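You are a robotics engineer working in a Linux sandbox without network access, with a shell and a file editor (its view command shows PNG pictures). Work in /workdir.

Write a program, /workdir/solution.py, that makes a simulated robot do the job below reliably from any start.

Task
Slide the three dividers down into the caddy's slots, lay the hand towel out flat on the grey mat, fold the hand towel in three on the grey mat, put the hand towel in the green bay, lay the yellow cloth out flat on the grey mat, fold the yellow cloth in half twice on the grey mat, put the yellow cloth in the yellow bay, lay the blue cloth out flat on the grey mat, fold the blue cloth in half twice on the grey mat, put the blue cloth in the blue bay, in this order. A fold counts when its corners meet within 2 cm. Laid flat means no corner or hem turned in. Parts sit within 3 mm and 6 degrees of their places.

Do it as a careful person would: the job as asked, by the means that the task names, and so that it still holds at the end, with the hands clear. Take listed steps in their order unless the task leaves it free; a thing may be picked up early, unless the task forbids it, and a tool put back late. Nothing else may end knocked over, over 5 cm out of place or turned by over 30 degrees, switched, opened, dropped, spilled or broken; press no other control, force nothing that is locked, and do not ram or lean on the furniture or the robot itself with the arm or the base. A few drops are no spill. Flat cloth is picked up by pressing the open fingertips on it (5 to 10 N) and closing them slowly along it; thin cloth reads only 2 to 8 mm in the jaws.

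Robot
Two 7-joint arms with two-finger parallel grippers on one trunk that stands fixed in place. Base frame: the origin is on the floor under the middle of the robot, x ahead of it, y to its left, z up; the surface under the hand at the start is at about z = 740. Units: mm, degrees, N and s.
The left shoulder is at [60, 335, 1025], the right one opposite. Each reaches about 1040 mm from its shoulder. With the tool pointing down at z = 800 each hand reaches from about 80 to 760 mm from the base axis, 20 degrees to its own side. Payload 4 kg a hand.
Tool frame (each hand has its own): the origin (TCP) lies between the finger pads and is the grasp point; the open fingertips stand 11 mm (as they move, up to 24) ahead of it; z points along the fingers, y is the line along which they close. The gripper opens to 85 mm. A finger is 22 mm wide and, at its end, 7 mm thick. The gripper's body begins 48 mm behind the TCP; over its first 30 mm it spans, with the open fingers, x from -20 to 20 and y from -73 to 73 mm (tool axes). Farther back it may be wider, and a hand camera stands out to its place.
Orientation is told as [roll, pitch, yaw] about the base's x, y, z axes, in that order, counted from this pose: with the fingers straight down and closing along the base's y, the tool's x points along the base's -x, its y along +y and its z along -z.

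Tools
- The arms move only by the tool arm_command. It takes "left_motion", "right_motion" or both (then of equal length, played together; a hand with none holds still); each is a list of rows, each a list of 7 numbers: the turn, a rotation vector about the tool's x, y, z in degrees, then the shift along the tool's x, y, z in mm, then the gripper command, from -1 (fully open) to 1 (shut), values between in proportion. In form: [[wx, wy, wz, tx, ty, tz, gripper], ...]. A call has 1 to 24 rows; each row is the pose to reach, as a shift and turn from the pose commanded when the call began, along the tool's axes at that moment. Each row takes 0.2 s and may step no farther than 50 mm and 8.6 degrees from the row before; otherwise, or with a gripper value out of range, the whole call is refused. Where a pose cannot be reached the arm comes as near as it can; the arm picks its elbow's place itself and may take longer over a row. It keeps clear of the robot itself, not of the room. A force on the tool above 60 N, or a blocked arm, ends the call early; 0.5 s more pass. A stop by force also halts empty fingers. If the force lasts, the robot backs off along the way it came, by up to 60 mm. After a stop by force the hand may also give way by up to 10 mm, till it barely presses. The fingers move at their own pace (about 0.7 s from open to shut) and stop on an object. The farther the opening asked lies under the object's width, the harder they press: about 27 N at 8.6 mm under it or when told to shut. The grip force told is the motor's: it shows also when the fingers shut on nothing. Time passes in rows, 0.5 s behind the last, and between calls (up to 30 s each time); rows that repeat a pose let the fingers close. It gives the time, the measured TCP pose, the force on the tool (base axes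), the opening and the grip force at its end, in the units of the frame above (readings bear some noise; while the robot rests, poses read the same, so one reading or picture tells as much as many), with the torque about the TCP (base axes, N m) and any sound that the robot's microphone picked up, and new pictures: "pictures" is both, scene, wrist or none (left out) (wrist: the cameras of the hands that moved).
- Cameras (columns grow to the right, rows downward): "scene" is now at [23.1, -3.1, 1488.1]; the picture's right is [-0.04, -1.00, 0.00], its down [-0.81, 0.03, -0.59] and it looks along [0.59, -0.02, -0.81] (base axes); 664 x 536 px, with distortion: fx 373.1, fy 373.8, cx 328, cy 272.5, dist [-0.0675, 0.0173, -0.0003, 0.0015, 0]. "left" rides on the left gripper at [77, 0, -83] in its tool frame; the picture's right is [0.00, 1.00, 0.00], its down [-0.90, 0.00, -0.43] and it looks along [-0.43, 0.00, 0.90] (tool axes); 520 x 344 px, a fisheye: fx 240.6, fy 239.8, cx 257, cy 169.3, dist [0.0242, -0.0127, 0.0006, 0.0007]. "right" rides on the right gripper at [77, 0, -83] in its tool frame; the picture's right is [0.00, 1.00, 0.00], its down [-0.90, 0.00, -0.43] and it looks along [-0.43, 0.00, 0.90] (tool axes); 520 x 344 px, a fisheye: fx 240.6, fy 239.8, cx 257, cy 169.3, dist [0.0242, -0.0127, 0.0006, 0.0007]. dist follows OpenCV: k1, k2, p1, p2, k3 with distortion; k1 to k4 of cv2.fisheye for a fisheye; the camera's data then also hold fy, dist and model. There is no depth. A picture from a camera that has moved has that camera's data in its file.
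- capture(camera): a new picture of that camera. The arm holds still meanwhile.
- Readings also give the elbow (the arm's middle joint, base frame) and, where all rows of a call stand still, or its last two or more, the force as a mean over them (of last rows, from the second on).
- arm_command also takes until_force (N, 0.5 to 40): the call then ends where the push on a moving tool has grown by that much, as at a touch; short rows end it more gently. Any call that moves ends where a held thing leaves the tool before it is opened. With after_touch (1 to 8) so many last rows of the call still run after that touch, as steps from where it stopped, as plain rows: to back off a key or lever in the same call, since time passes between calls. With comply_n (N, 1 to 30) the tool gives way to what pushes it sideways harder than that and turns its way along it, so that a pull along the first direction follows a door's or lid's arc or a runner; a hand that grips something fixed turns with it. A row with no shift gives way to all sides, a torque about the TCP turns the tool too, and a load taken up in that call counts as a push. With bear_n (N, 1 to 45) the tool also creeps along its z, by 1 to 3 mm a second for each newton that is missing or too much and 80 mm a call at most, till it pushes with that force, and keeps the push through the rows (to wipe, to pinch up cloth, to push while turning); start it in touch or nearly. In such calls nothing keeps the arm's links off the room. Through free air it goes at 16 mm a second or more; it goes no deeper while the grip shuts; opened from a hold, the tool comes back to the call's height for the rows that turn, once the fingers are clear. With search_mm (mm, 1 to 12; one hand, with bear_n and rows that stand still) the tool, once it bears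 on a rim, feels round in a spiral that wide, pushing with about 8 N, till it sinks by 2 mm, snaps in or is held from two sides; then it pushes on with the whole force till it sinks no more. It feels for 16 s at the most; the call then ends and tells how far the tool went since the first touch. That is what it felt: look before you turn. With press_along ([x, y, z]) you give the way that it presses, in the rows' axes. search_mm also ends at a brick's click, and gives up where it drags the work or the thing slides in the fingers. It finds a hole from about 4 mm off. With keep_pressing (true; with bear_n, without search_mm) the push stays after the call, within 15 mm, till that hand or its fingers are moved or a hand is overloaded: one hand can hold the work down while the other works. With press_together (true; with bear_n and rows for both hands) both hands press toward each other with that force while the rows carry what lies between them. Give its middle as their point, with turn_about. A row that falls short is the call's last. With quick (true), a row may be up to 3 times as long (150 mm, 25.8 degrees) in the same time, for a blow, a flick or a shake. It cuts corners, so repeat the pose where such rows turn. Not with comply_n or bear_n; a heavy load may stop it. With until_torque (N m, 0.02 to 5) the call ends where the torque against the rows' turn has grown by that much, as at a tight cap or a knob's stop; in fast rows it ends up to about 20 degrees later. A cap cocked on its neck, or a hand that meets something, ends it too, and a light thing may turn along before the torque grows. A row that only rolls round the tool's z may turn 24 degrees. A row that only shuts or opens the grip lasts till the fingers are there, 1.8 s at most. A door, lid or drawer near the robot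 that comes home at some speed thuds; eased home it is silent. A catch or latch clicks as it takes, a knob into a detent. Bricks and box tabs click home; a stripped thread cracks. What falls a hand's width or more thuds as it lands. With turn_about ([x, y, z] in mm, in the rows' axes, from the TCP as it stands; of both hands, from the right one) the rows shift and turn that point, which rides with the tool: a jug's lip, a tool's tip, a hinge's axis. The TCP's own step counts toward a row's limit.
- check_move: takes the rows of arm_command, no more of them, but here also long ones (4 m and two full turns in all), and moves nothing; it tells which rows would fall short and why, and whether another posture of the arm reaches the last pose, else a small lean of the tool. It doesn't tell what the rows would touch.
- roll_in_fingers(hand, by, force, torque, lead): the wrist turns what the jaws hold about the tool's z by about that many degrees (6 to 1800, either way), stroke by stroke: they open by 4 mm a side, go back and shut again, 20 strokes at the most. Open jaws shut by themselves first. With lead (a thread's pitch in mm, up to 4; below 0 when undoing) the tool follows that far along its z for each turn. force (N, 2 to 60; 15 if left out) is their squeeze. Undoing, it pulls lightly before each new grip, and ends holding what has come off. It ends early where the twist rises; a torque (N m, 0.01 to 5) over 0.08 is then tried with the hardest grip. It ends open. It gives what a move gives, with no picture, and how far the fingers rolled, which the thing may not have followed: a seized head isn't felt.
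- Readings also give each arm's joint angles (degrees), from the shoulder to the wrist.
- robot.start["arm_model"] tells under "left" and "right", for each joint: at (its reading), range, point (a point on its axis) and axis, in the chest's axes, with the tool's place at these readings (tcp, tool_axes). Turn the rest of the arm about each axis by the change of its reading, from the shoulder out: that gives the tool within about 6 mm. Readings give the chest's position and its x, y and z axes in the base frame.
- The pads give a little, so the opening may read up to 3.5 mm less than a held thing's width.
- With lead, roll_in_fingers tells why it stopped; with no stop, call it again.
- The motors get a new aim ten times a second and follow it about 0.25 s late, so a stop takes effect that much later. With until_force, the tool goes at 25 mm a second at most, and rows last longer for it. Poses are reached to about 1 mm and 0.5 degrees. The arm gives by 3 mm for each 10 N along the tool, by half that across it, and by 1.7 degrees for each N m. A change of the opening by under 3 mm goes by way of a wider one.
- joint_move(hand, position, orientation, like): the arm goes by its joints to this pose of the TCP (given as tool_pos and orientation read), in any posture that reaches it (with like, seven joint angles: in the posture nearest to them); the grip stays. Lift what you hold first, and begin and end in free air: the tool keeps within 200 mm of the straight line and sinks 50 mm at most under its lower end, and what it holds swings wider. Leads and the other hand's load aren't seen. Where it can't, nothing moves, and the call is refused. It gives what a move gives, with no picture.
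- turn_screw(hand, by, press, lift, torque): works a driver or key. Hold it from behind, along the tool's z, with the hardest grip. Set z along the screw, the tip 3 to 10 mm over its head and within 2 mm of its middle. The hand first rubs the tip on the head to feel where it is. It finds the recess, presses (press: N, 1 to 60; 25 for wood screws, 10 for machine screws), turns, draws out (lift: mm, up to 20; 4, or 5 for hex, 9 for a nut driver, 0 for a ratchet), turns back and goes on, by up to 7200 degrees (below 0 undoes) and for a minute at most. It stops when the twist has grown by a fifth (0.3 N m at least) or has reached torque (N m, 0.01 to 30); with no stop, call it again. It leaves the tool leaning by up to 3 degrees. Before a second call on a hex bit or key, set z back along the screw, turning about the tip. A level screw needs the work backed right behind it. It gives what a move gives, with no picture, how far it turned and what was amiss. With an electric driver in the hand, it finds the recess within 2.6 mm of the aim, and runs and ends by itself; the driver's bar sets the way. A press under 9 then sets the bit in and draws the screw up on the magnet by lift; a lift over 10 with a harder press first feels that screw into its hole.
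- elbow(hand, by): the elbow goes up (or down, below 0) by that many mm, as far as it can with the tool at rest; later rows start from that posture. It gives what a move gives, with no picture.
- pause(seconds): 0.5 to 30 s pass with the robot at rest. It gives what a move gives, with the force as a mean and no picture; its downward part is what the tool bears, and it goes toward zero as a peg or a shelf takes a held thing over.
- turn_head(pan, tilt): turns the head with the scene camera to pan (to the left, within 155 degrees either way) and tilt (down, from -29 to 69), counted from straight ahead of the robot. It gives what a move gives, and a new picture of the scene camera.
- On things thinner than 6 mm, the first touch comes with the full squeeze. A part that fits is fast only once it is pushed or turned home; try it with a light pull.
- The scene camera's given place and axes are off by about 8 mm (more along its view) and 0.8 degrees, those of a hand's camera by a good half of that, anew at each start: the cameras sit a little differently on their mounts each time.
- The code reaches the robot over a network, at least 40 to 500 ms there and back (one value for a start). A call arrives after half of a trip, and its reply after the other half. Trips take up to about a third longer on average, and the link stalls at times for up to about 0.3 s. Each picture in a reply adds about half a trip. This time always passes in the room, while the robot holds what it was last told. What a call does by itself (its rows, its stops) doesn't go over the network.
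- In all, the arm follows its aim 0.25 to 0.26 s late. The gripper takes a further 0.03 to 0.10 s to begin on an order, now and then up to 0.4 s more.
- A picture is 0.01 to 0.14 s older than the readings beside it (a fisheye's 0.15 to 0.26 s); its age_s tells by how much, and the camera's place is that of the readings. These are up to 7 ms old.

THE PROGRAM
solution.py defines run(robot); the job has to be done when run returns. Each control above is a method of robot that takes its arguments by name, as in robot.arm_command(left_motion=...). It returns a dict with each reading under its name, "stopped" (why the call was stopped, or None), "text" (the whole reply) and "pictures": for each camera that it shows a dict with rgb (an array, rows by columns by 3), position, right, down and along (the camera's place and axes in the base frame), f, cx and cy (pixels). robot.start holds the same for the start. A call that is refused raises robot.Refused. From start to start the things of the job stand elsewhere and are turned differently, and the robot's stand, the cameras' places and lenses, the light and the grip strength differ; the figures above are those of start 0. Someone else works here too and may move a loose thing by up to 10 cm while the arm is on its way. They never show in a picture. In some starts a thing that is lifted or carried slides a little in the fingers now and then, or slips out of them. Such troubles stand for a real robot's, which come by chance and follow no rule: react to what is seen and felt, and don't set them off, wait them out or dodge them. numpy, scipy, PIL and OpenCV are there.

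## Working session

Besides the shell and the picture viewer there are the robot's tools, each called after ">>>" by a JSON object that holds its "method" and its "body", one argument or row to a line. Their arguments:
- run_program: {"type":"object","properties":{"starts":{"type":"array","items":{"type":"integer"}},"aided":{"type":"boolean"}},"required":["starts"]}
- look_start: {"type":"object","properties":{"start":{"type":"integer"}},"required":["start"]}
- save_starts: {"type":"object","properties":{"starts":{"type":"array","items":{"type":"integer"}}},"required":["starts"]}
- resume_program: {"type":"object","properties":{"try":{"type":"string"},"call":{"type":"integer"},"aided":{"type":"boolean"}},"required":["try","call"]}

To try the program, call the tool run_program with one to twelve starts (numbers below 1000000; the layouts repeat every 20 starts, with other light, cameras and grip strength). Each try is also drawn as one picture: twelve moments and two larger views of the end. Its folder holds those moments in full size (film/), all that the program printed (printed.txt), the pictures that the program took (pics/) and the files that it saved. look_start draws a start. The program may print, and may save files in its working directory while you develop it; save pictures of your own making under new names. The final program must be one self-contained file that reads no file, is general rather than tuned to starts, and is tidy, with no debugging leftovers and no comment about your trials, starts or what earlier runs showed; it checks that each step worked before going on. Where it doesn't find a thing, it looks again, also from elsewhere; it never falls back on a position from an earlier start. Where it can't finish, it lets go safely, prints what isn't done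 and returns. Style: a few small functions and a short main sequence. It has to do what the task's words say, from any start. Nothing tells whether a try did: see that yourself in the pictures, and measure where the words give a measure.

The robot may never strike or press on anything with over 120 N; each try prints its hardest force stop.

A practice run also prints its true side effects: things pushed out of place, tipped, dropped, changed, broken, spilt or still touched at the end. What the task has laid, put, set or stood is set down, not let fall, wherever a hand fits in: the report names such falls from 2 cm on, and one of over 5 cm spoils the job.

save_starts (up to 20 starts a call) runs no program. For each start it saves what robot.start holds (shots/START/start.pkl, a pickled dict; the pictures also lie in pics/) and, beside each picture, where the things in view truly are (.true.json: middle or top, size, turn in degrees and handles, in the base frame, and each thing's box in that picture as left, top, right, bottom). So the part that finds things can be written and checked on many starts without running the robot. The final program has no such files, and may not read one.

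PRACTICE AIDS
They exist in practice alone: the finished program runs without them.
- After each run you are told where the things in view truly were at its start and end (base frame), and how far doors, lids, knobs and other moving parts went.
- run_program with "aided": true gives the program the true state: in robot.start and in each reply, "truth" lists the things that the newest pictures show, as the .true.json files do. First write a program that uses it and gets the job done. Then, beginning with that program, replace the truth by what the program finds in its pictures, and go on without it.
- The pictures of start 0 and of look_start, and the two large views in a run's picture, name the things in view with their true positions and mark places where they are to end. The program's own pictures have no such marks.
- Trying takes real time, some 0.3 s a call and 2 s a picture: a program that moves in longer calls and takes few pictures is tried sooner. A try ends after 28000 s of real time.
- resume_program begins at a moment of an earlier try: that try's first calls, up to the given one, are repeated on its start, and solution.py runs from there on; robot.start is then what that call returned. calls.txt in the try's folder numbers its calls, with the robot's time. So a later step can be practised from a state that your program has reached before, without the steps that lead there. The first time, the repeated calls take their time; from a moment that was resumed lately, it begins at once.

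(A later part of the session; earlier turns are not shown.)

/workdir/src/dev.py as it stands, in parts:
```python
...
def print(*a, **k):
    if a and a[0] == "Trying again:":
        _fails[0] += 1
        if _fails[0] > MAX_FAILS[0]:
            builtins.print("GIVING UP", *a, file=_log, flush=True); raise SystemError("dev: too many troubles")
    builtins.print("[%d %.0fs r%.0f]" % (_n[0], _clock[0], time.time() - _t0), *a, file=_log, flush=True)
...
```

>>> {"method": "run_program", "body": {
  "starts": [401,402,403,404,405,406,407,408,409,410,411,412]
}}

```text
start 401: the program ran to its end; ended at 1493 s after 549 calls; force stops 0; side effects: none; picture: runs/019_start401/film.png
truly, at the start (base frame, mm): divider middle [627.0, 328.0, 759.0], turned -86.0 degrees; divider middle [665.0, 331.0, 759.0], turned -86.0 degrees; divider middle [703.0, 334.0, 759.0], turned -86.0 degrees; hand towel middle [724.0, 56.0, 756.0]; grey mat top [660.0, -40.0, 740.0], turned 90.0 degrees; green bay top [532.0, -165.0, 744.0], turned -90.0 degrees; yellow cloth middle [753.0, -295.0, 760.0]; yellow bay top [366.0, -255.0, 744.0], turned -90.0 degrees; blue cloth middle [697.0, -147.0, 759.0]; blue bay top [366.0, -75.0, 744.0], turned -90.0 degrees; cloth caddy middle [442.0, -165.0, 757.0], turned -90.0 degrees; control knob middle [541.0, 687.0, 752.0], turned -90.0 degrees; control knob middle [541.0, 743.0, 752.0], turned -90.0 degrees; fuse middle [595.0, 678.0, 753.0], turned -90.0 degrees; relay middle [607.0, 743.0, 761.0], turned -75.0 degrees; fuse middle [637.0, 678.0, 753.0], turned -90.0 degrees
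truly, at the end (base frame, mm): divider middle [457.0, -75.0, 759.0], turned -90.0 degrees; divider middle [365.0, -167.0, 759.0], turned 0.0 degrees; divider middle [457.0, -260.0, 759.0], turned -90.0 degrees; hand towel middle [530.0, -160.0, 757.0]; grey mat top [660.0, -40.0, 740.0], turned 90.0 degrees; green bay top [533.0, -168.0, 744.0], turned -90.0 degrees; yellow cloth middle [753.0, -295.0, 760.0]; yellow bay top [367.0, -257.0, 744.0], turned -90.0 degrees; blue cloth middle [697.0, -147.0, 759.0]; blue bay top [368.0, -77.0, 744.0], turned -90.0 degrees; orange t-shirt middle [396.0, -517.0, 766.0]; shirt basket middle [520.0, -525.0, 765.0], turned -90.0 degrees; cloth caddy middle [443.0, -168.0, 757.0], turned -90.0 degrees; control knob middle [541.0, 687.0, 752.0], turned -90.0 degrees; orange t-shirt middle [635.0, -509.0, 770.0]; control knob middle [541.0, 743.0, 752.0], turned -90.0 degrees

start 402: the program ran to its end; ended at 1518 s after 593 calls; force stops 0; side effects: none; picture: runs/019_start402/film.png
truly, at the start (base frame, mm): divider middle [630.0, 373.0, 759.0], turned -91.0 degrees; divider middle [668.0, 372.0, 759.0], turned -91.0 degrees; divider middle [706.0, 372.0, 759.0], turned -91.0 degrees; hand towel middle [724.0, 56.0, 756.0]; grey mat top [660.0, -40.0, 740.0], turned 90.0 degrees; green bay top [532.0, -165.0, 744.0], turned -90.0 degrees; yellow cloth middle [753.0, -295.0, 760.0]; yellow bay top [366.0, -255.0, 744.0], turned -90.0 degrees; blue cloth middle [697.0, -147.0, 759.0]; blue bay top [366.0, -75.0, 744.0], turned -90.0 degrees; cloth caddy middle [442.0, -165.0, 757.0], turned -90.0 degrees; orange t-shirt middle [396.0, -517.0, 766.0]; shirt basket middle [520.0, -525.0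, 765.0], turned -90.0 degrees; orange t-shirt middle [635.0, -509.0, 770.0]
truly, at the end (base frame, mm): divider middle [454.0, -73.0, 759.0], turned -90.0 degrees; divider middle [363.0, -164.0, 759.0], turned 0.0 degrees; divider middle [454.0, -256.0, 759.0], turned -90.0 degrees; hand towel middle [406.0, 275.0, 745.0]; grey mat top [660.0, -40.0, 740.0], turned 90.0 degrees; green bay top [530.0, -164.0, 744.0], turned -90.0 degrees; yellow cloth middle [364.0, -252.0, 751.0]; yellow bay top [365.0, -254.0, 744.0], turned -90.0 degrees; blue cloth middle [698.0, -145.0, 758.0]; blue bay top [364.0, -74.0, 744.0], turned -90.0 degrees; orange t-shirt middle [396.0, -517.0, 766.0]; shirt basket middle [520.0, -525.0, 765.0], turned -90.0 degrees; control knob middle [541.0, 687.0, 752.0], turned -90.0 degrees; cloth caddy middle [440.0, -164.0, 757.0], turned -90.0 degrees; orange t-shirt middle [635.0, -509.0, 770.0]; control knob middle [541.0, 743.0, 752.0], turned -90.0 degrees

start 403: the program ran to its end; ended at 1556 s after 590 calls; force stops 0; side effects: none; picture: runs/019_start403/film.png
truly, at the start (base frame, mm): divider middle [582.0, 263.0, 759.0], turned -87.0 degrees; divider middle [620.0, 264.0, 759.0], turned -87.0 degrees; divider middle [658.0, 266.0, 759.0], turned -87.0 degrees; hand towel middle [674.0, 6.0, 756.0]; grey mat top [610.0, -90.0, 740.0], turned 90.0 degrees; green bay top [482.0, -215.0, 744.0], turned -90.0 degrees; yellow cloth middle [703.0, -345.0, 760.0]; yellow bay top [316.0, -305.0, 744.0], turned -90.0 degrees; blue cloth middle [647.0, -197.0, 759.0]; blue bay top [316.0, -125.0, 744.0], turned -90.0 degrees; divider holder middle [620.0, 264.0, 748.0], turned -87.0 degrees; cloth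 caddy middle [392.0, -215.0, 757.0], turned -90.0 degrees; orange t-shirt middle [585.0, -559.0, 770.0]
truly, at the end (base frame, mm): divider middle [404.0, -122.0, 759.0], turned -90.0 degrees; divider middle [312.0, -215.0, 759.0], turned 0.0 degrees; divider middle [404.0, -306.0, 759.0], turned -90.0 degrees; hand towel middle [674.0, 6.0, 756.0]; grey mat top [610.0, -90.0, 740.0], turned 90.0 degrees; green bay top [480.0, -214.0, 744.0], turned -90.0 degrees; yellow cloth middle [416.0, 136.0, 755.0]; yellow bay top [314.0, -304.0, 744.0], turned -90.0 degrees; blue cloth middle [314.0, -123.0, 752.0]; blue bay top [314.0, -124.0, 744.0], turned -90.0 degrees; orange t-shirt middle [346.0, -567.0, 766.0]; control knob middle [491.0, 637.0, 752.0], turned -90.0 degrees; cloth caddy middle [390.0, -214.0, 757.0], turned -90.0 degrees; shirt basket middle [470.0, -575.0, 765.0], turned -90.0 degrees; control knob middle [491.0, 693.0, 752.0], turned -90.0 degrees; fuse middle [545.0, 628.0, 753.0], turned -90.0 degrees

start 404: the program ran to its end; ended at 1502 s after 563 calls; force stops 0; side effects: none; picture: runs/019_start404/film.png
truly, at the start (base frame, mm): divider middle [628.0, 347.0, 759.0], turned -113.0 degrees; divider middle [663.0, 332.0, 759.0], turned -113.0 degrees; divider middle [698.0, 317.0, 759.0], turned -113.0 degrees; hand towel middle [724.0, 56.0, 756.0]; grey mat top [660.0, -40.0, 740.0], turned 90.0 degrees; green bay top [532.0, -165.0, 744.0], turned -90.0 degrees; yellow cloth middle [753.0, -295.0, 760.0]; yellow bay top [366.0, -255.0, 744.0], turned -90.0 degrees; blue cloth middle [697.0, -147.0, 759.0]; blue bay top [366.0, -75.0, 744.0], turned -90.0 degrees; cloth caddy middle [442.0, -165.0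, 757.0], turned -90.0 degrees; divider holder middle [663.0, 332.0, 748.0], turned -113.0 degrees; orange t-shirt middle [396.0, -517.0, 766.0]; orange t-shirt middle [635.0, -509.0, 770.0]; shirt basket middle [520.0, -525.0, 765.0], turned -90.0 degrees
truly, at the end (base frame, mm): divider middle [364.0, -168.0, 759.0], turned -180.0 degrees; divider middle [455.0, -259.0, 759.0], turned 90.0 degrees; divider middle [454.0, -77.0, 759.0], turned 90.0 degrees; hand towel middle [532.0, -166.0, 755.0]; grey mat top [660.0, -40.0, 740.0], turned 90.0 degrees; green bay top [530.0, -167.0, 744.0], turned -90.0 degrees; yellow cloth middle [753.0, -295.0, 760.0]; yellow bay top [365.0, -258.0, 744.0], turned -90.0 degrees; blue cloth middle [396.0, 256.0, 742.0]; blue bay top [365.0, -78.0, 744.0], turned -90.0 degrees; orange t-shirt middle [396.0, -517.0, 766.0]; shirt basket middle [520.0, -525.0, 765.0], turned -90.0 degrees; control knob middle [541.0, 687.0, 752.0], turned -90.0 degrees; cloth caddy middle [441.0, -168.0, 757.0], turned -90.0 degrees; orange t-shirt middle [635.0, -509.0, 770.0]; control knob middle [541.0, 743.0, 752.0], turned -90.0 degrees

start 405: the program ran to its end; ended at 1511 s after 563 calls; force stops 0; side effects: none; picture: runs/019_start405/film.png
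truly, at the start (base frame, mm): divider middle [627.0, 351.0, 759.0], turned -90.0 degrees; divider middle [665.0, 350.0, 759.0], turned -90.0 degrees; divider middle [703.0, 350.0, 759.0], turned -90.0 degrees; hand towel middle [724.0, 56.0, 756.0]; grey mat top [660.0, -40.0, 740.0], turned 90.0 degrees; green bay top [531.0, -165.0, 744.0], turned -90.0 degrees; yellow cloth middle [752.0, -295.0, 760.0]; yellow bay top [366.0, -255.0, 744.0], turned -90.0 degrees; blue cloth middle [697.0, -147.0, 759.0]; blue bay top [366.0, -75.0, 744.0], turned -90.0 degrees; cloth caddy middle [442.0, -165.0, 757.0], turned -90.0 degrees; control knob middle [541.0, 687.0, 752.0], turned -90.0 degrees; control knob middle [541.0, 743.0, 752.0], turned -90.0 degrees; fuse middle [595.0, 678.0, 753.0], turned -90.0 degrees; orange t-shirt middle [396.0, -517.0, 766.0]; orange t-shirt middle [635.0, -509.0, 770.0]
truly, at the end (base frame, mm): divider middle [365.0, -165.0, 759.0], turned 0.0 degrees; divider middle [455.0, -257.0, 759.0], turned -90.0 degrees; divider middle [455.0, -74.0, 759.0], turned -90.0 degrees; hand towel middle [724.0, 56.0, 756.0]; grey mat top [660.0, -40.0, 740.0], turned 90.0 degrees; green bay top [531.0, -165.0, 744.0], turned -90.0 degrees; yellow cloth middle [486.0, 465.0, 751.0]; yellow bay top [366.0, -255.0, 744.0], turned -90.0 degrees; blue cloth middle [697.0, -147.0, 759.0]; blue bay top [366.0, -75.0, 744.0], turned -90.0 degrees; orange t-shirt middle [396.0, -517.0, 766.0]; shirt basket middle [520.0, -525.0, 765.0], turned -90.0 degrees; control knob middle [541.0, 687.0, 752.0], turned -90.0 degrees; cloth caddy middle [442.0, -165.0, 757.0], turned -90.0 degrees; orange t-shirt middle [635.0, -509.0, 770.0]; control knob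 middle [541.0, 743.0, 752.0], turned -90.0 degrees

start 406: the program ran to its end; ended at 1529 s after 541 calls; force stops 0; side effects: none; picture: runs/019_start406/film.png
truly, at the start (base frame, mm): divider middle [630.0, 369.0, 759.0], turned -97.0 degrees; divider middle [668.0, 364.0, 759.0], turned -97.0 degrees; divider middle [706.0, 360.0, 759.0], turned -97.0 degrees; hand towel middle [724.0, 56.0, 756.0]; grey mat top [660.0, -40.0, 740.0], turned 90.0 degrees; green bay top [532.0, -165.0, 744.0], turned -90.0 degrees; yellow cloth middle [753.0, -295.0, 760.0]; yellow bay top [366.0, -255.0, 744.0], turned -90.0 degrees; blue cloth middle [697.0, -147.0, 759.0]; blue bay top [366.0, -75.0, 744.0], turned -90.0 degrees; cloth caddy middle [442.0, -165.0, 757.0], turned -90.0 degrees; orange t-shirt middle [396.0, -517.0, 766.0]; shirt basket middle [520.0, -525.0, 765.0], turned -90.0 degrees; orange t-shirt middle [635.0, -509.0, 770.0]; control knob middle [541.0, 687.0, 752.0], turned -90.0 degrees; control knob middle [541.0, 743.0, 752.0], turned -90.0 degrees
truly, at the end (base frame, mm): divider middle [406.0, 67.0, 741.0], turned -6.0 degrees; divider middle [456.0, -255.0, 759.0], turned -90.0 degrees; divider middle [364.0, -164.0, 759.0], turned 0.0 degrees; hand towel middle [724.0, 56.0, 756.0]; grey mat top [660.0, -40.0, 740.0], turned 90.0 degrees; green bay top [532.0, -164.0, 744.0], turned -90.0 degrees; yellow cloth middle [753.0, -295.0, 760.0]; yellow bay top [366.0, -254.0, 744.0], turned -90.0 degrees; blue cloth middle [396.0, 279.0, 742.0]; blue bay top [366.0, -74.0, 744.0], turned -90.0 degrees; orange t-shirt middle [396.0, -517.0, 766.0]; shirt basket middle [520.0, -525.0, 765.0], turned -90.0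 degrees; control knob middle [541.0, 687.0, 752.0], turned -90.0 degrees; cloth caddy middle [442.0, -164.0, 757.0], turned -90.0 degrees; orange t-shirt middle [635.0, -509.0, 770.0]; control knob middle [541.0, 743.0, 752.0], turned -90.0 degrees

start 407: the program ran to its end; ended at 1506 s after 561 calls; force stops 0; side effects: none; picture: runs/019_start407/film.png
truly, at the start (base frame, mm): divider middle [628.0, 360.0, 759.0], turned -100.0 degrees; divider middle [665.0, 354.0, 759.0], turned -100.0 degrees; divider middle [703.0, 347.0, 759.0], turned -100.0 degrees; hand towel middle [724.0, 56.0, 756.0]; grey mat top [660.0, -40.0, 740.0], turned 90.0 degrees; green bay top [532.0, -165.0, 744.0], turned -90.0 degrees; yellow cloth middle [753.0, -295.0, 760.0]; yellow bay top [366.0, -255.0, 744.0], turned -90.0 degrees; blue cloth middle [697.0, -147.0, 759.0]; blue bay top [366.0, -75.0, 744.0], turned -90.0 degrees; cloth caddy middle [442.0, -165.0, 757.0], turned -90.0 degrees; control knob middle [541.0, 687.0, 752.0], turned -90.0 degrees; control knob middle [541.0, 743.0, 752.0], turned -90.0 degrees; orange t-shirt middle [396.0, -517.0, 766.0]; orange t-shirt middle [635.0, -509.0, 770.0]; shirt basket middle [520.0, -525.0, 765.0], turned -90.0 degrees
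truly, at the end (base frame, mm): divider middle [456.0, -71.0, 759.0], turned -90.0 degrees; divider middle [365.0, -163.0, 759.0], turned 0.0 degrees; divider middle [456.0, -255.0, 759.0], turned -90.0 degrees; hand towel middle [433.0, 304.0, 743.0]; grey mat top [660.0, -40.0, 740.0], turned 90.0 degrees; green bay top [532.0, -163.0, 744.0], turned -90.0 degrees; yellow cloth middle [753.0, -295.0, 760.0]; yellow bay top [367.0, -253.0, 744.0], turned -90.0 degrees; blue cloth middle [697.0, -147.0, 759.0]; blue bay top [366.0, -73.0, 744.0], turned -90.0 degrees; orange t-shirt middle [396.0, -517.0, 766.0]; shirt basket middle [520.0, -525.0, 765.0], turned -90.0 degrees; control knob middle [541.0, 687.0, 752.0], turned -90.0 degrees; cloth caddy middle [443.0, -163.0, 757.0], turned -90.0 degrees; orange t-shirt middle [635.0, -509.0, 770.0]; control knob middle [541.0, 743.0, 752.0], turned -90.0 degrees

start 408: the program ran to its end; ended at 1496 s after 546 calls; force stops 0; side effects: none; picture: runs/019_start408/film.png
truly, at the start (base frame, mm): divider middle [637.0, 308.0, 759.0], turned -78.0 degrees; divider middle [674.0, 315.0, 759.0], turned -78.0 degrees; divider middle [711.0, 323.0, 759.0], turned -78.0 degrees; hand towel middle [724.0, 56.0, 756.0]; grey mat top [660.0, -40.0, 740.0], turned 90.0 degrees; green bay top [532.0, -165.0, 744.0], turned -90.0 degrees; yellow cloth middle [753.0, -295.0, 760.0]; yellow bay top [366.0, -255.0, 744.0], turned -90.0 degrees; blue cloth middle [697.0, -147.0, 759.0]; blue bay top [366.0, -75.0, 744.0], turned -90.0 degrees; cloth caddy middle [442.0, -165.0, 757.0], turned -90.0 degrees; control knob middle [541.0, 687.0, 752.0], turned -90.0 degrees; control knob middle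 [541.0, 743.0, 752.0], turned -90.0 degrees; fuse middle [595.0, 678.0, 753.0], turned -90.0 degrees; orange t-shirt middle [396.0, -517.0, 766.0]; orange t-shirt middle [635.0, -509.0, 770.0]
truly, at the end (base frame, mm): divider middle [456.0, -75.0, 759.0], turned -90.0 degrees; divider middle [365.0, -166.0, 759.0], turned 0.0 degrees; divider middle [457.0, -257.0, 759.0], turned -90.0 degrees; hand towel middle [903.0, 196.0, 758.0]; grey mat top [660.0, -40.0, 740.0], turned 90.0 degrees; green bay top [533.0, -165.0, 744.0], turned -90.0 degrees; yellow cloth middle [364.0, 187.0, 750.0]; yellow bay top [367.0, -255.0, 744.0], turned -90.0 degrees; blue cloth middle [697.0, -147.0, 759.0]; blue bay top [367.0, -75.0, 744.0], turned -90.0 degrees; orange t-shirt middle [396.0, -517.0, 766.0]; shirt basket middle [520.0, -525.0, 765.0], turned -90.0 degrees; control knob middle [541.0, 687.0, 752.0], turned -90.0 degrees; cloth caddy middle [443.0, -165.0, 757.0], turned -90.0 degrees; orange t-shirt middle [635.0, -509.0, 770.0]; control knob middle [541.0, 743.0, 752.0], turned -90.0 degrees

start 409: the program ran to its end; ended at 1534 s after 550 calls; force stops 0; side effects: none; picture: runs/019_start409/film.png
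truly, at the start (base frame, mm): divider middle [640.0, 382.0, 759.0], turned -96.0 degrees; divider middle [677.0, 378.0, 759.0], turned -96.0 degrees; divider middle [715.0, 374.0, 759.0], turned -96.0 degrees; hand towel middle [724.0, 56.0, 756.0]; grey mat top [660.0, -40.0, 740.0], turned 90.0 degrees; green bay top [532.0, -165.0, 744.0], turned -90.0 degrees; yellow cloth middle [753.0, -295.0, 760.0]; yellow bay top [366.0, -255.0, 744.0], turned -90.0 degrees; blue cloth middle [697.0, -147.0, 759.0]; blue bay top [366.0, -75.0, 744.0], turned -90.0 degrees; cloth caddy middle [442.0, -165.0, 757.0], turned -90.0 degrees; divider holder middle [677.0, 378.0, 748.0], turned -96.0 degrees; orange t-shirt middle [635.0, -509.0, 770.0]; orange t-shirt middle [396.0, -517.0, 766.0]; shirt basket middle [520.0, -525.0, 765.0], turned -90.0 degrees
truly, at the end (base frame, mm): divider middle [366.0, -165.0, 759.0], turned 0.0 degrees; divider middle [457.0, -257.0, 759.0], turned -90.0 degrees; divider middle [457.0, -73.0, 759.0], turned -90.0 degrees; hand towel middle [724.0, 56.0, 756.0]; grey mat top [660.0, -40.0, 740.0], turned 90.0 degrees; green bay top [533.0, -165.0, 744.0], turned -90.0 degrees; yellow cloth middle [753.0, -295.0, 760.0]; yellow bay top [367.0, -255.0, 744.0], turned -90.0 degrees; blue cloth middle [437.0, 232.0, 742.0]; blue bay top [367.0, -75.0, 744.0], turned -90.0 degrees; orange t-shirt middle [396.0, -517.0, 766.0]; shirt basket middle [520.0, -525.0, 765.0], turned -90.0 degrees; control knob middle [541.0, 687.0, 752.0], turned -90.0 degrees; cloth caddy middle [443.0, -165.0, 757.0], turned -90.0 degrees; orange t-shirt middle [635.0, -509.0, 770.0]; control knob middle [541.0, 743.0, 752.0], turned -90.0 degrees

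start 410: the program ran to its end; ended at 1512 s after 517 calls; force stops 0; side effects: none; picture: runs/019_start410/film.png
truly, at the start (base frame, mm): divider middle [627.0, 350.0, 759.0], turned -95.0 degrees; divider middle [665.0, 347.0, 759.0], turned -95.0 degrees; divider middle [703.0, 344.0, 759.0], turned -95.0 degrees; hand towel middle [724.0, 56.0, 756.0]; grey mat top [660.0, -40.0, 740.0], turned 90.0 degrees; green bay top [531.0, -165.0, 744.0], turned -90.0 degrees; yellow cloth middle [752.0, -295.0, 760.0]; yellow bay top [366.0, -255.0, 744.0], turned -90.0 degrees; blue cloth middle [697.0, -147.0, 759.0]; blue bay top [366.0, -75.0, 744.0], turned -90.0 degrees; cloth caddy middle [442.0, -165.0, 757.0], turned -90.0 degrees; control knob middle [541.0, 687.0, 752.0], turned -90.0 degrees; orange t-shirt middle [635.0, -509.0, 770.0]; orange t-shirt middle [396.0, -517.0, 766.0]; shirt basket middle [520.0, -525.0, 765.0], turned -90.0 degrees; control knob middle [541.0, 743.0, 752.0], turned -90.0 degrees
truly, at the end (base frame, mm): divider middle [456.0, -75.0, 759.0], turned -90.0 degrees; divider middle [365.0, -165.0, 759.0], turned 0.0 degrees; divider middle [456.0, -256.0, 759.0], turned -90.0 degrees; hand towel middle [532.0, -170.0, 756.0]; grey mat top [660.0, -40.0, 740.0], turned 90.0 degrees; green bay top [532.0, -165.0, 744.0], turned -90.0 degrees; yellow cloth middle [792.0, 80.0, 746.0]; yellow bay top [367.0, -255.0, 744.0], turned -90.0 degrees; blue cloth middle [383.0, 195.0, 745.0]; blue bay top [366.0, -75.0, 744.0], turned -90.0 degrees; orange t-shirt middle [396.0, -517.0, 766.0]; shirt basket middle [520.0, -525.0, 765.0], turned -90.0 degrees; control knob middle [541.0, 687.0, 752.0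], turned -90.0 degrees; cloth caddy middle [443.0, -165.0, 757.0], turned -90.0 degrees; orange t-shirt middle [635.0, -509.0, 770.0]; control knob middle [541.0, 743.0, 752.0], turned -90.0 degrees

start 411: the program ran to its end; ended at 1490 s after 557 calls; force stops 0; side effects: none; picture: runs/019_start411/film.png
truly, at the start (base frame, mm): divider middle [639.0, 325.0, 759.0], turned -103.0 degrees; divider middle [676.0, 317.0, 759.0], turned -103.0 degrees; divider middle [713.0, 308.0, 759.0], turned -103.0 degrees; hand towel middle [724.0, 56.0, 756.0]; grey mat top [660.0, -40.0, 740.0], turned 90.0 degrees; green bay top [531.0, -165.0, 744.0], turned -90.0 degrees; yellow cloth middle [752.0, -295.0, 760.0]; yellow bay top [366.0, -255.0, 744.0], turned -90.0 degrees; blue cloth middle [697.0, -147.0, 759.0]; blue bay top [366.0, -75.0, 744.0], turned -90.0 degrees; cloth caddy middle [442.0, -165.0, 757.0], turned -90.0 degrees; control knob middle [541.0, 687.0, 752.0], turned -90.0 degrees; control knob middle [541.0, 743.0, 752.0], turned -90.0 degrees; fuse middle [595.0, 678.0, 753.0], turned -90.0 degrees; relay middle [607.0, 743.0, 761.0], turned -75.0 degrees; orange t-shirt middle [396.0, -517.0, 766.0]
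truly, at the end (base frame, mm): divider middle [364.0, -166.0, 759.0], turned 0.0 degrees; divider middle [456.0, -258.0, 759.0], turned -90.0 degrees; divider middle [455.0, -74.0, 759.0], turned -90.0 degrees; hand towel middle [724.0, 56.0, 756.0]; grey mat top [660.0, -40.0, 740.0], turned 90.0 degrees; green bay top [532.0, -166.0, 744.0], turned -90.0 degrees; yellow cloth middle [391.0, 179.0, 745.0]; yellow bay top [366.0, -256.0, 744.0], turned -90.0 degrees; blue cloth middle [697.0, -147.0, 759.0]; blue bay top [366.0, -76.0, 744.0], turned -90.0 degrees; orange t-shirt middle [396.0, -517.0, 766.0]; shirt basket middle [520.0, -525.0, 765.0], turned -90.0 degrees; control knob middle [541.0, 687.0, 752.0], turned -90.0 degrees; cloth caddy middle [442.0, -166.0, 757.0], turned -90.0 degrees; orange t-shirt middle [635.0, -509.0, 770.0]; control knob middle [541.0, 743.0, 752.0], turned -90.0 degrees

start 412: the program ran to its end; ended at 1542 s after 538 calls; force stops 0; side effects: none; picture: runs/019_start412/film.png
truly, at the start (base frame, mm): divider middle [628.0, 381.0, 759.0], turned -77.0 degrees; divider middle [666.0, 390.0, 759.0], turned -77.0 degrees; divider middle [703.0, 398.0, 759.0], turned -77.0 degrees; hand towel middle [724.0, 56.0, 756.0]; grey mat top [660.0, -40.0, 740.0], turned 90.0 degrees; green bay top [532.0, -165.0, 744.0], turned -90.0 degrees; yellow cloth middle [753.0, -295.0, 760.0]; yellow bay top [366.0, -255.0, 744.0], turned -90.0 degrees; blue cloth middle [697.0, -147.0, 759.0]; blue bay top [366.0, -75.0, 744.0], turned -90.0 degrees; cloth caddy middle [442.0, -165.0, 757.0], turned -90.0 degrees; divider holder middle [666.0, 390.0, 748.0], turned -77.0 degrees; orange t-shirt middle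 [635.0, -509.0, 770.0]
truly, at the end (base frame, mm): divider middle [321.0, -149.0, 759.0], turned 12.0 degrees; divider middle [430.0, -218.0, 759.0], turned -78.0 degrees; divider middle [392.0, -41.0, 759.0], turned 102.0 degrees; hand towel middle [724.0, 56.0, 756.0]; grey mat top [660.0, -40.0, 740.0], turned 90.0 degrees; green bay top [485.0, -113.0, 744.0], turned -78.0 degrees; yellow cloth middle [753.0, -295.0, 760.0]; yellow bay top [342.0, -236.0, 744.0], turned -78.0 degrees; blue cloth middle [395.0, 334.0, 751.0]; blue bay top [304.0, -60.0, 744.0], turned -78.0 degrees; orange t-shirt middle [396.0, -517.0, 766.0]; shirt basket middle [520.0, -525.0, 765.0], turned -90.0 degrees; control knob middle [541.0, 687.0, 752.0], turned -90.0 degrees; orange t-shirt middle [635.0, -509.0, 770.0]; cloth caddy middle [398.0, -132.0, 757.0], turned -78.0 degrees; control knob middle [541.0, 743.0, 752.0], turned -90.0 degrees
```

```bash
cd /workdir && cat > tools/seq.py <<'EOF'
import sys,re,glob
run=sys.argv[1]; only=sys.argv[2:]
for d in sorted(glob.glob('/workdir/runs/%s_start*'%run)):
    if only and d.split('start')[-1] not in only: continue
    out=[]; col=None
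    for l in open(d+'/log.txt'):
        t=re.match(r'\[(\d+) (\d+)s',l)
        if not t: continue
        if 'DIVIDERS' in l: out.append('DIV%s@%s'%('' if 'DONE' in l else 'FAIL',t[2]))
        m=re.search(r'SEEN (\w+) after (.*?) \[(.*?)\] misfit ([\d.]+) share ([\d.]+)',l)
        if m:
            if m[1]!=col: col=m[1]; out.append('\n   %s@%s'%(col,t[2]))
            sh=float(m[5]); s=[float(x) for x in m[3].split()]
            if m[2][0]=='R': out.append('<%s>'%m[2][2:])
            out.append('%d'%round(100*sh)+('/%.0f'%float(m[4]) if sh>0.93 else '')+('[%.0f %.0f %.0f %.0f/%.0f]'%(*s,float(m[4])) if m[2][0] in 'FS' else ''))
        m=re.search(r'PINCH (.*?) \{(.*)',l)
        if m: out.append(('.' if m[2].count(':')==1 else ':') if m[1]=='spread' else '<%s>'%m[1].replace('sp ',''))
        if 'Trying again' in l: out.append('!'+l.split('again: ')[1].strip().replace('the ','').replace(' ','_')[:14])
        if 'FLAT' in l: out.append('FLAT')
        if 'STOWED' in l: out.append(('NOT' if 'NOT' in l else '')+'STOWED@'+t[2])
    print(d.split('start')[-1],' '.join(out).replace(' . ','.').replace(' : ',':').replace(' <','<').replace('> ','>'))
EOF
python3 tools/seq.py 019; for f in thin towel repair; do cat runs/019_start*/$f.txt | awk '{n[$1]++; s[$1]+=$2} END{for(k in n) printf "%s %d/%d; ", k, s[k], n[k]; print ""}'; done
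```

```text
401 !caddy_is_not_w DIV@335 
   green@351 40:57:93/10<A>99/5<F3>35[106 257 124 257/8].35:46:62:64:93/10<A>99/5<F3>35[109 257 123 259/9].45:93/10<U9>!cloth_is_not_i 41:42:71:91<A>82:92<U9>87<A>93<A>99/7<edge>99/5<F3>37[126 248 119 258/10].43:99/6<F3>34[118 250 107 254/8]<SR 52 9>NOTSTOWED@1475
402 DIV@254 
   yellow@269 25.55:!arms_would_mee 44:65:99/6 FLAT<W>100/6<F1>51[124 249 124 241/5]<F2>26[121 125 119 127/5].38.51:85:97/9<edge>97/4<F1>50[121 243 124 242/13].45.42.71:94/6<X9>!cloth_is_not_i 90<X9>!arms_would_mee 54:53:96/9<U16>!cloth_is_not_i 32:62:61:98/10<part1>98/7<part1>98/5<F1>51[122 244 123 247/6]<F2>26[122 129 126 117/9]<S 48 7>26[126 124 123 123/6]<SR 36 6.5>NOTSTOWED@1404 
   green@1419 40:54 :
403 DIV@266 
   blue@283 21.44:70:83:83:88<W>82:89<U16>91<W>97/14<part3>98/5 FLAT<U16>!cloth_is_not_i 90<X9>99/5<F1>51[122 246 122 248/6]<F2>25[118 115 122 131/6]<S 36 5>26[124 122 125 128/13]<SR 48 8>!not_all_layers NOTSTOWED@896 27.42:!arms_would_mee 46:97/7<part3>98/7<edge>98/5<F1>50[120 247 121 242/5]<F2>26[124 123 121 123/2]<SR 42 7>NOTSTOWED@1197 
   yellow@1211 25.52:!cloth_is_not_i 50.33:57:73:99/4<F1>50[121 246 122 244/3]<F2>26[120 134 127 119/16] :
404 !divider_is_not DIV@338 
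   green@357 40:57:98/5<F3>34[107 252 113 263/6]<SR 52 9>NOTSTOWED@539 
   blue@563 21.37:43:56:61:73:98/8<part3>98/6 FLAT<X9>!cloth_is_not_i 87<U16>99/4<F1>50[122 245 120 242/4]<F2>27[128 125 120 134/14].42.39:81:96/6<U16>!arms_would_mee 37:60:57:79:72:85:81:98/5<X9>!cloth_is_not_i
405 DIV@283 
   yellow@300 24.66:91<U9>79:82:92<A>83:91<U16>94/8<X9>!arms_would_mee 41:79:96/6<X9>!cloth_is_not_i 87<U16>81:99/6 FLAT<A>97/6<X9>!arms_would_mee 33.46.53.26.60.44.44.31.43.37.39.44.40.41.47 .
406 !divider_is_not !no_divider_is_ !no_divider_is_ !no_divider_is_ !no_divider_is_ !no_divider_is_ !no_divider_is_ !no_divider_is_ !no_divider_is_ !no_divider_is_ !no_divider_is_ !no_divider_is_ !no_divider_is_ DIVFAIL@950 DIV@950 
   blue@968 21.32:55:47.36.32:39.32.36.47:48.36:55:86<W>91<V9>
407 DIV@278 
   green@296 40:57.40:66:99/6<F3>36[115 254 124 256/11].46:40.40:64:98/7<A>90<U9>101/4<F3>34[109 250 114 262/5]<SR 52 9>NOTSTOWED@862<fetch>44:!arms_are_in_ea 44:44.39:68.58:89<U9>98/8<knead>98/7<part1>98/6<F3>36[125 249 109 265/10].46:97/10<U9>!cloth_is_not_i 95/12<U16>98/14<U9>100/7
408 DIV@265 
   yellow@281 25.50:!cloth_is_not_i 73:100/4 FLAT<V9>88<V9>!cloth_is_not_i 86<V9>!cloth_is_not_i 79:97/7<knead>96/6<F1>50[125 245 119 243/7]<F2>25[123 122 122 120/5]<S 48 8>25[125 128 121 116/5]<SR 48 7>!not_all_layers NOTSTOWED@726 
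   green@741 40:55.51.51.53.63.68.44.53.!something_hard 53.!something_hard 53.48.48.50.45.53.57.76.!something_hard 76.!something_hard 77.!something_hard 76.40 .
409 !caddy_is_not_w DIV@339 
   blue@358 21.36:40:72:91<X9>43:36:!cloth_is_not_i 38:35:45:47:64:90<X9>!cloth_is_not_i 43.26.41:!cloth_is_not_i 54:96/8<A>83:98/4<F1>50[123 247 121 246/5]<F2>25[123 123 121 123/3]<S 42 7>!not_all_layers NOTSTOWED@1289 27.33.52:!cloth_is_not_i 51:90<U16>
410 DIV@295 
   green@315 40:54:!cloth_is_not_i 54:61:100/4<F3>33[105 255 113 257/6]<SR 52 9>NOTSTOWED@587 
   blue@611 21.31.39:52.!cloth_is_not_i 52:44.!cloth_is_not_i 42.41:66:67:99/7<part3>99/6 FLAT<X9>95/10<A>96/24<W>!cloth_is_not_i 91<U16>99/5<F1>51[123 246 122 245/5]<F2>26[124 125 122 123/2]<S 48 8>!not_all_layers NOTSTOWED@1318 
   yellow@1337 25.46.31.55.!cloth_is_not_i 57 .
411 DIV@273 
   yellow@290 24.41:!cloth_is_not_i 34:67:98/4 FLAT<A>!cloth_is_not_i 92<A>96/9<A>97/6<F1>50[121 245 121 242/5]<F2>26[124 124 121 124/5]<S 36 6.5>24[123 100 126 126/8] !stack_came_apa NOTSTOWED@681 24.34:50:94/5 !cloth_lies_awk 94/5[237 236 238 238/5] !cloth_lies_awk 94/5[237 236 238 238/5] !cloth_lies_awk 94/5[237 236 238 239/5]<part3>94/5 !cloth_lies_awk 94/5[237 236 238 238/5] !cloth_lies_awk 94/5[237 236 238 238/5] !cloth_lies_awk 94/5[237 236 238 238/5]<knead>95/5 !cloth_lies_awk 95/5[237 238 239 238/5] !cloth_lies_awk 95/5[237 238 238 238/5] !cloth_lies_awk 95/5[237 238 239 237/5]<edge>95/5 !cloth_lies_awk 95/5[236 238 239 238/5] !cloth_lies_awk 95/5[237 238 239 238/5] !cloth_lies_awk 95/5[237 238 239 238/5]<part1>95/5 !cloth_lies_awk 95/5[237 238 238 238/5] !cloth_lies_awk 95/5[237 238 238 238/5] !cloth_lies_awk 95/5[237 238 238 238/5]<knead>95/5 !cloth_lies_awk 95/5[237 238 239 238/5] !cloth_lies_awk 95/5[237 238 239 238/5] !cloth_lies_awk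 95/6[236 238 239 238/6]<edge>95/5 !cloth_lies_awk 95/5[237 240 238 236/5] !cloth_lies_awk 95/5[237 240 238 236/5] !cloth_lies_awk 95/5[237 240 238 236/5]<part1>95/5 !cloth_lies_awk 95/5[237 240 238 236/5] !cloth_lies_awk 95/5[237 240 238 236/5] !cloth_lies_awk 95/5[237 240 238 236/5]<knead>95/7 !cloth_lies_awk 95/7[237 240 238 236/7] !cloth_lies_awk 95/7[237 240 238 236/7] !cloth_lies_awk 95/7[237 240 238 236/7]<knead>95/4 !cloth_lies_awk 95/5[237 240 238 238/5] !cloth_lies_awk 95/5[236 240 238 238/5] !cloth_lies_awk 95/4[237 240 238 238/4]<U16>98/6<F1>50[122 248 123 238/2]<F2>26[128 120 120 128/6] !caddy_is_not_w !caddy_is_not_w !caddy_is_not_w NOTSTOWED@1478
412 !divider_is_not DIV@418 
   blue@435 21.29.40:!cloth_is_not_i 38.27.31.32.53.45.53.50:49.46.39.33.27.31.47.57.49.40.44.!cloth_is_not_i 26.29.44:95/14<part1>95/13<edge>95/13<part3>94/13<X9>!cloth_is_not_i 86<X9>!arms_would_mee
V9 1/2; A 7/12; X9 3/4; U16 10/12; W 3/8; U9 0/2; 
A 6/12; U16 1/2; U9 6/8; 
knead 5/6; edge 5/6; part1 5/6; part3 5/6; 
```

```bash
cd /workdir && cat tools/om.py; python3 tools/om.py 019 0.36 408:270-560 405:330-570; grep -h -E "PINCH sp (U|V|X)" runs/019_start*/log.txt | sed -E 's/\(\[[^]]*\], /(/g' | cut -c1-110 | awk '{print $5,$6,$7,$8,$9,$10}' | sort | column -c 200
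```

```text
import sys, cv2, numpy as np, glob
# usage: om.py run scale starts... -> rows of o/*.png per start
run, sc = sys.argv[1], float(sys.argv[2]); rows=[]
cols=int(1800/(440*sc))
for s in sys.argv[3:]:
    s,_,rng=s.partition(':'); lo,hi=map(int,rng.split('-')) if rng else (0,99999)
    ims=[cv2.resize(cv2.resize(cv2.imread(f),(440,440)),None,fx=sc,fy=sc,interpolation=cv2.INTER_AREA) for f in sorted(glob.glob('/workdir/runs/%s_start%s/o/*.png'%(run,s))) if lo<=int(f.split('/')[-1][:4])<=hi]
    for i in range(0,len(ims),cols): part=ims[i:i+cols]; rows.append(np.hstack(part+[part[0]*0]*(cols-len(part))))
cv2.imwrite('/workdir/view/m.png',np.vstack(rows))Traceback (most recent call last):
  File "/workdir/tools/om.py", line 7, in <module>
    ims=[cv2.resize(cv2.resize(cv2.imread(f),(440,440)),None,fx=sc,fy=sc,interpolation=cv2.INTER_AREA) for f in sorted(glob.glob('/workdir/runs/%s_start%s/o/*.png'%(run,s))) if lo<=int(f.split('/')[-1][:4])<=hi]
                                                                                                                                                                                     ~~~^^^^^^^^^^^^^^^^^^^^^^
ValueError: invalid literal for int() with base 10: 'rep0'
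bash: column: command not found
```

View /workdir/view/m.png

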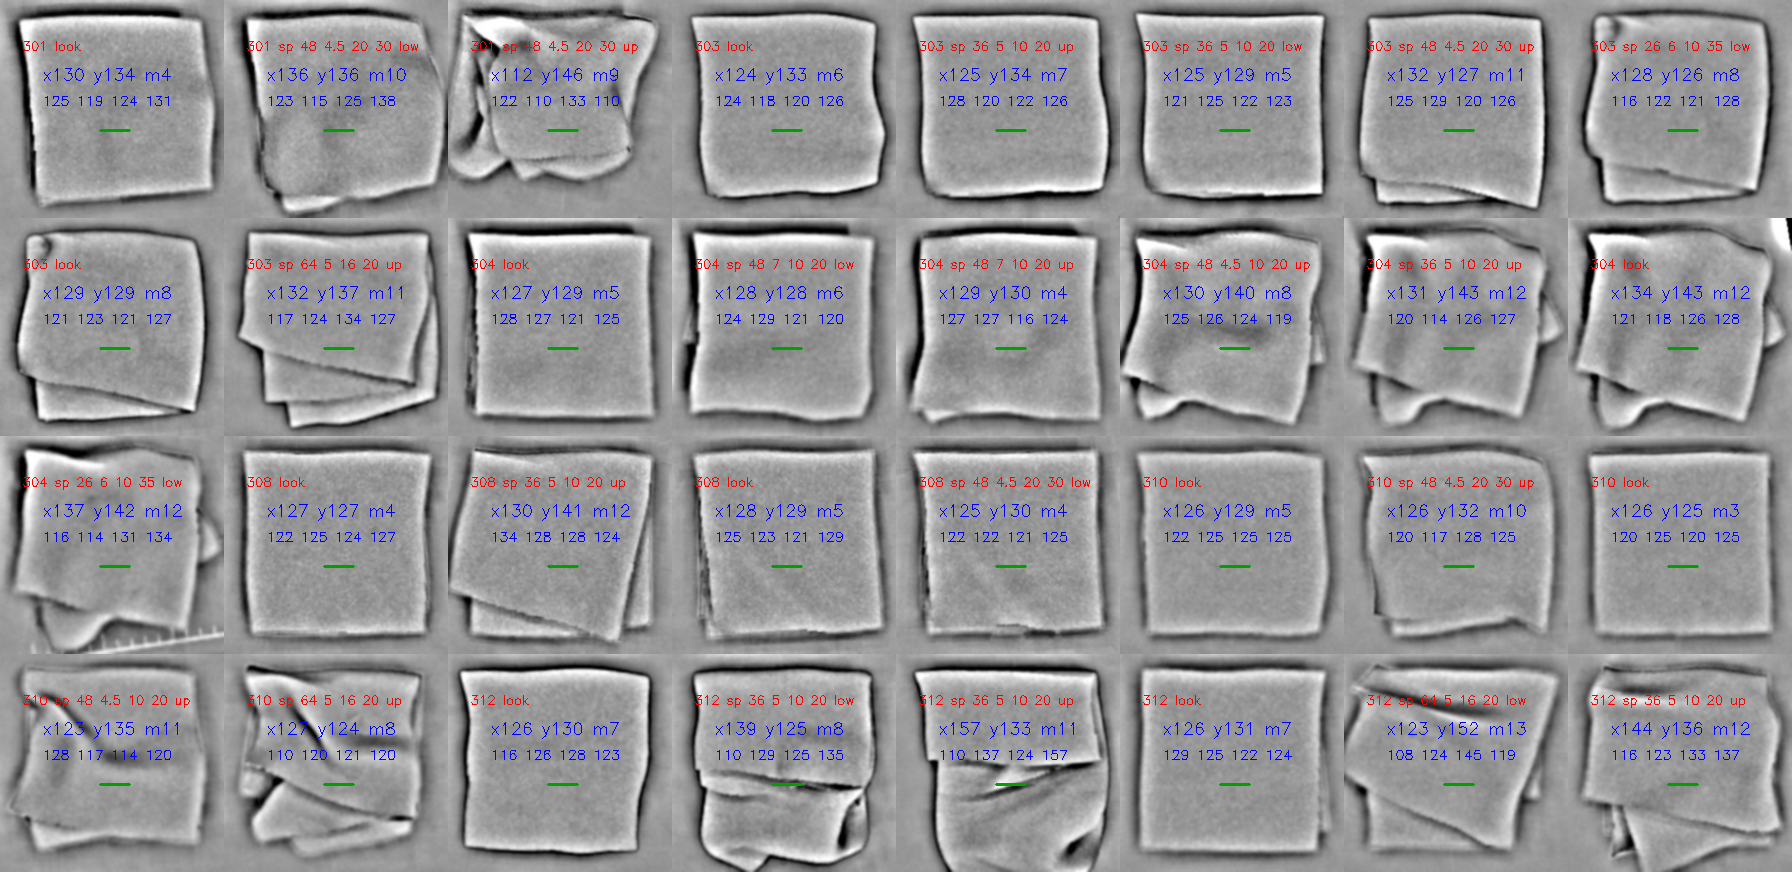

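```bash
cd /workdir && sed -i "s#/o/\*.png#/o/0*.png#" tools/om.py && python3 tools/om.py 019 0.36 408:270-560 405:330-570; grep -h -E "PINCH sp (U|V|X)" runs/019_start*/log.txt | sed -E 's/\(\[[^]]*\], /(/g' | awk '{print $6,$8,$10}' | tr -d '(){},' | sort | tr '\n' ';'
```

```text
U16 1.5 2.4;U16 1.7 2.3;U16 2.2 2.8;U16 2.3 2.4;U16 2.4 0.0;U16 2.4 2.3;U16 2.4 2.6;U16 2.6 3.2;U16 2.8 2.4;U16 2.8 3.1;U16 4.3 4.8;U9 2.2 2.6;U9 3.7 3.7;U9 4.1 0.4;U9 4.2 6.7;U9 4.4 4.3;U9 5.8 6.5;U9 5.9 7.8;V9 2.2 0.0;V9 2.3 0.1;V9 2.9 2.5;V9 3.8 2.0;X9 0.0 2.9;X9 1.9 2.4;X9 2.0 1.7;X9 2.0 2.0;X9 2.0 2.3;X9 2.2 2.1;X9 2.3 0.2;X9 2.3 2.9;X9 2.5 2.4;X9 2.6 1.9;X9 2.7 0.1;X9 2.8 0.2;X9 2.8 3.4;
```

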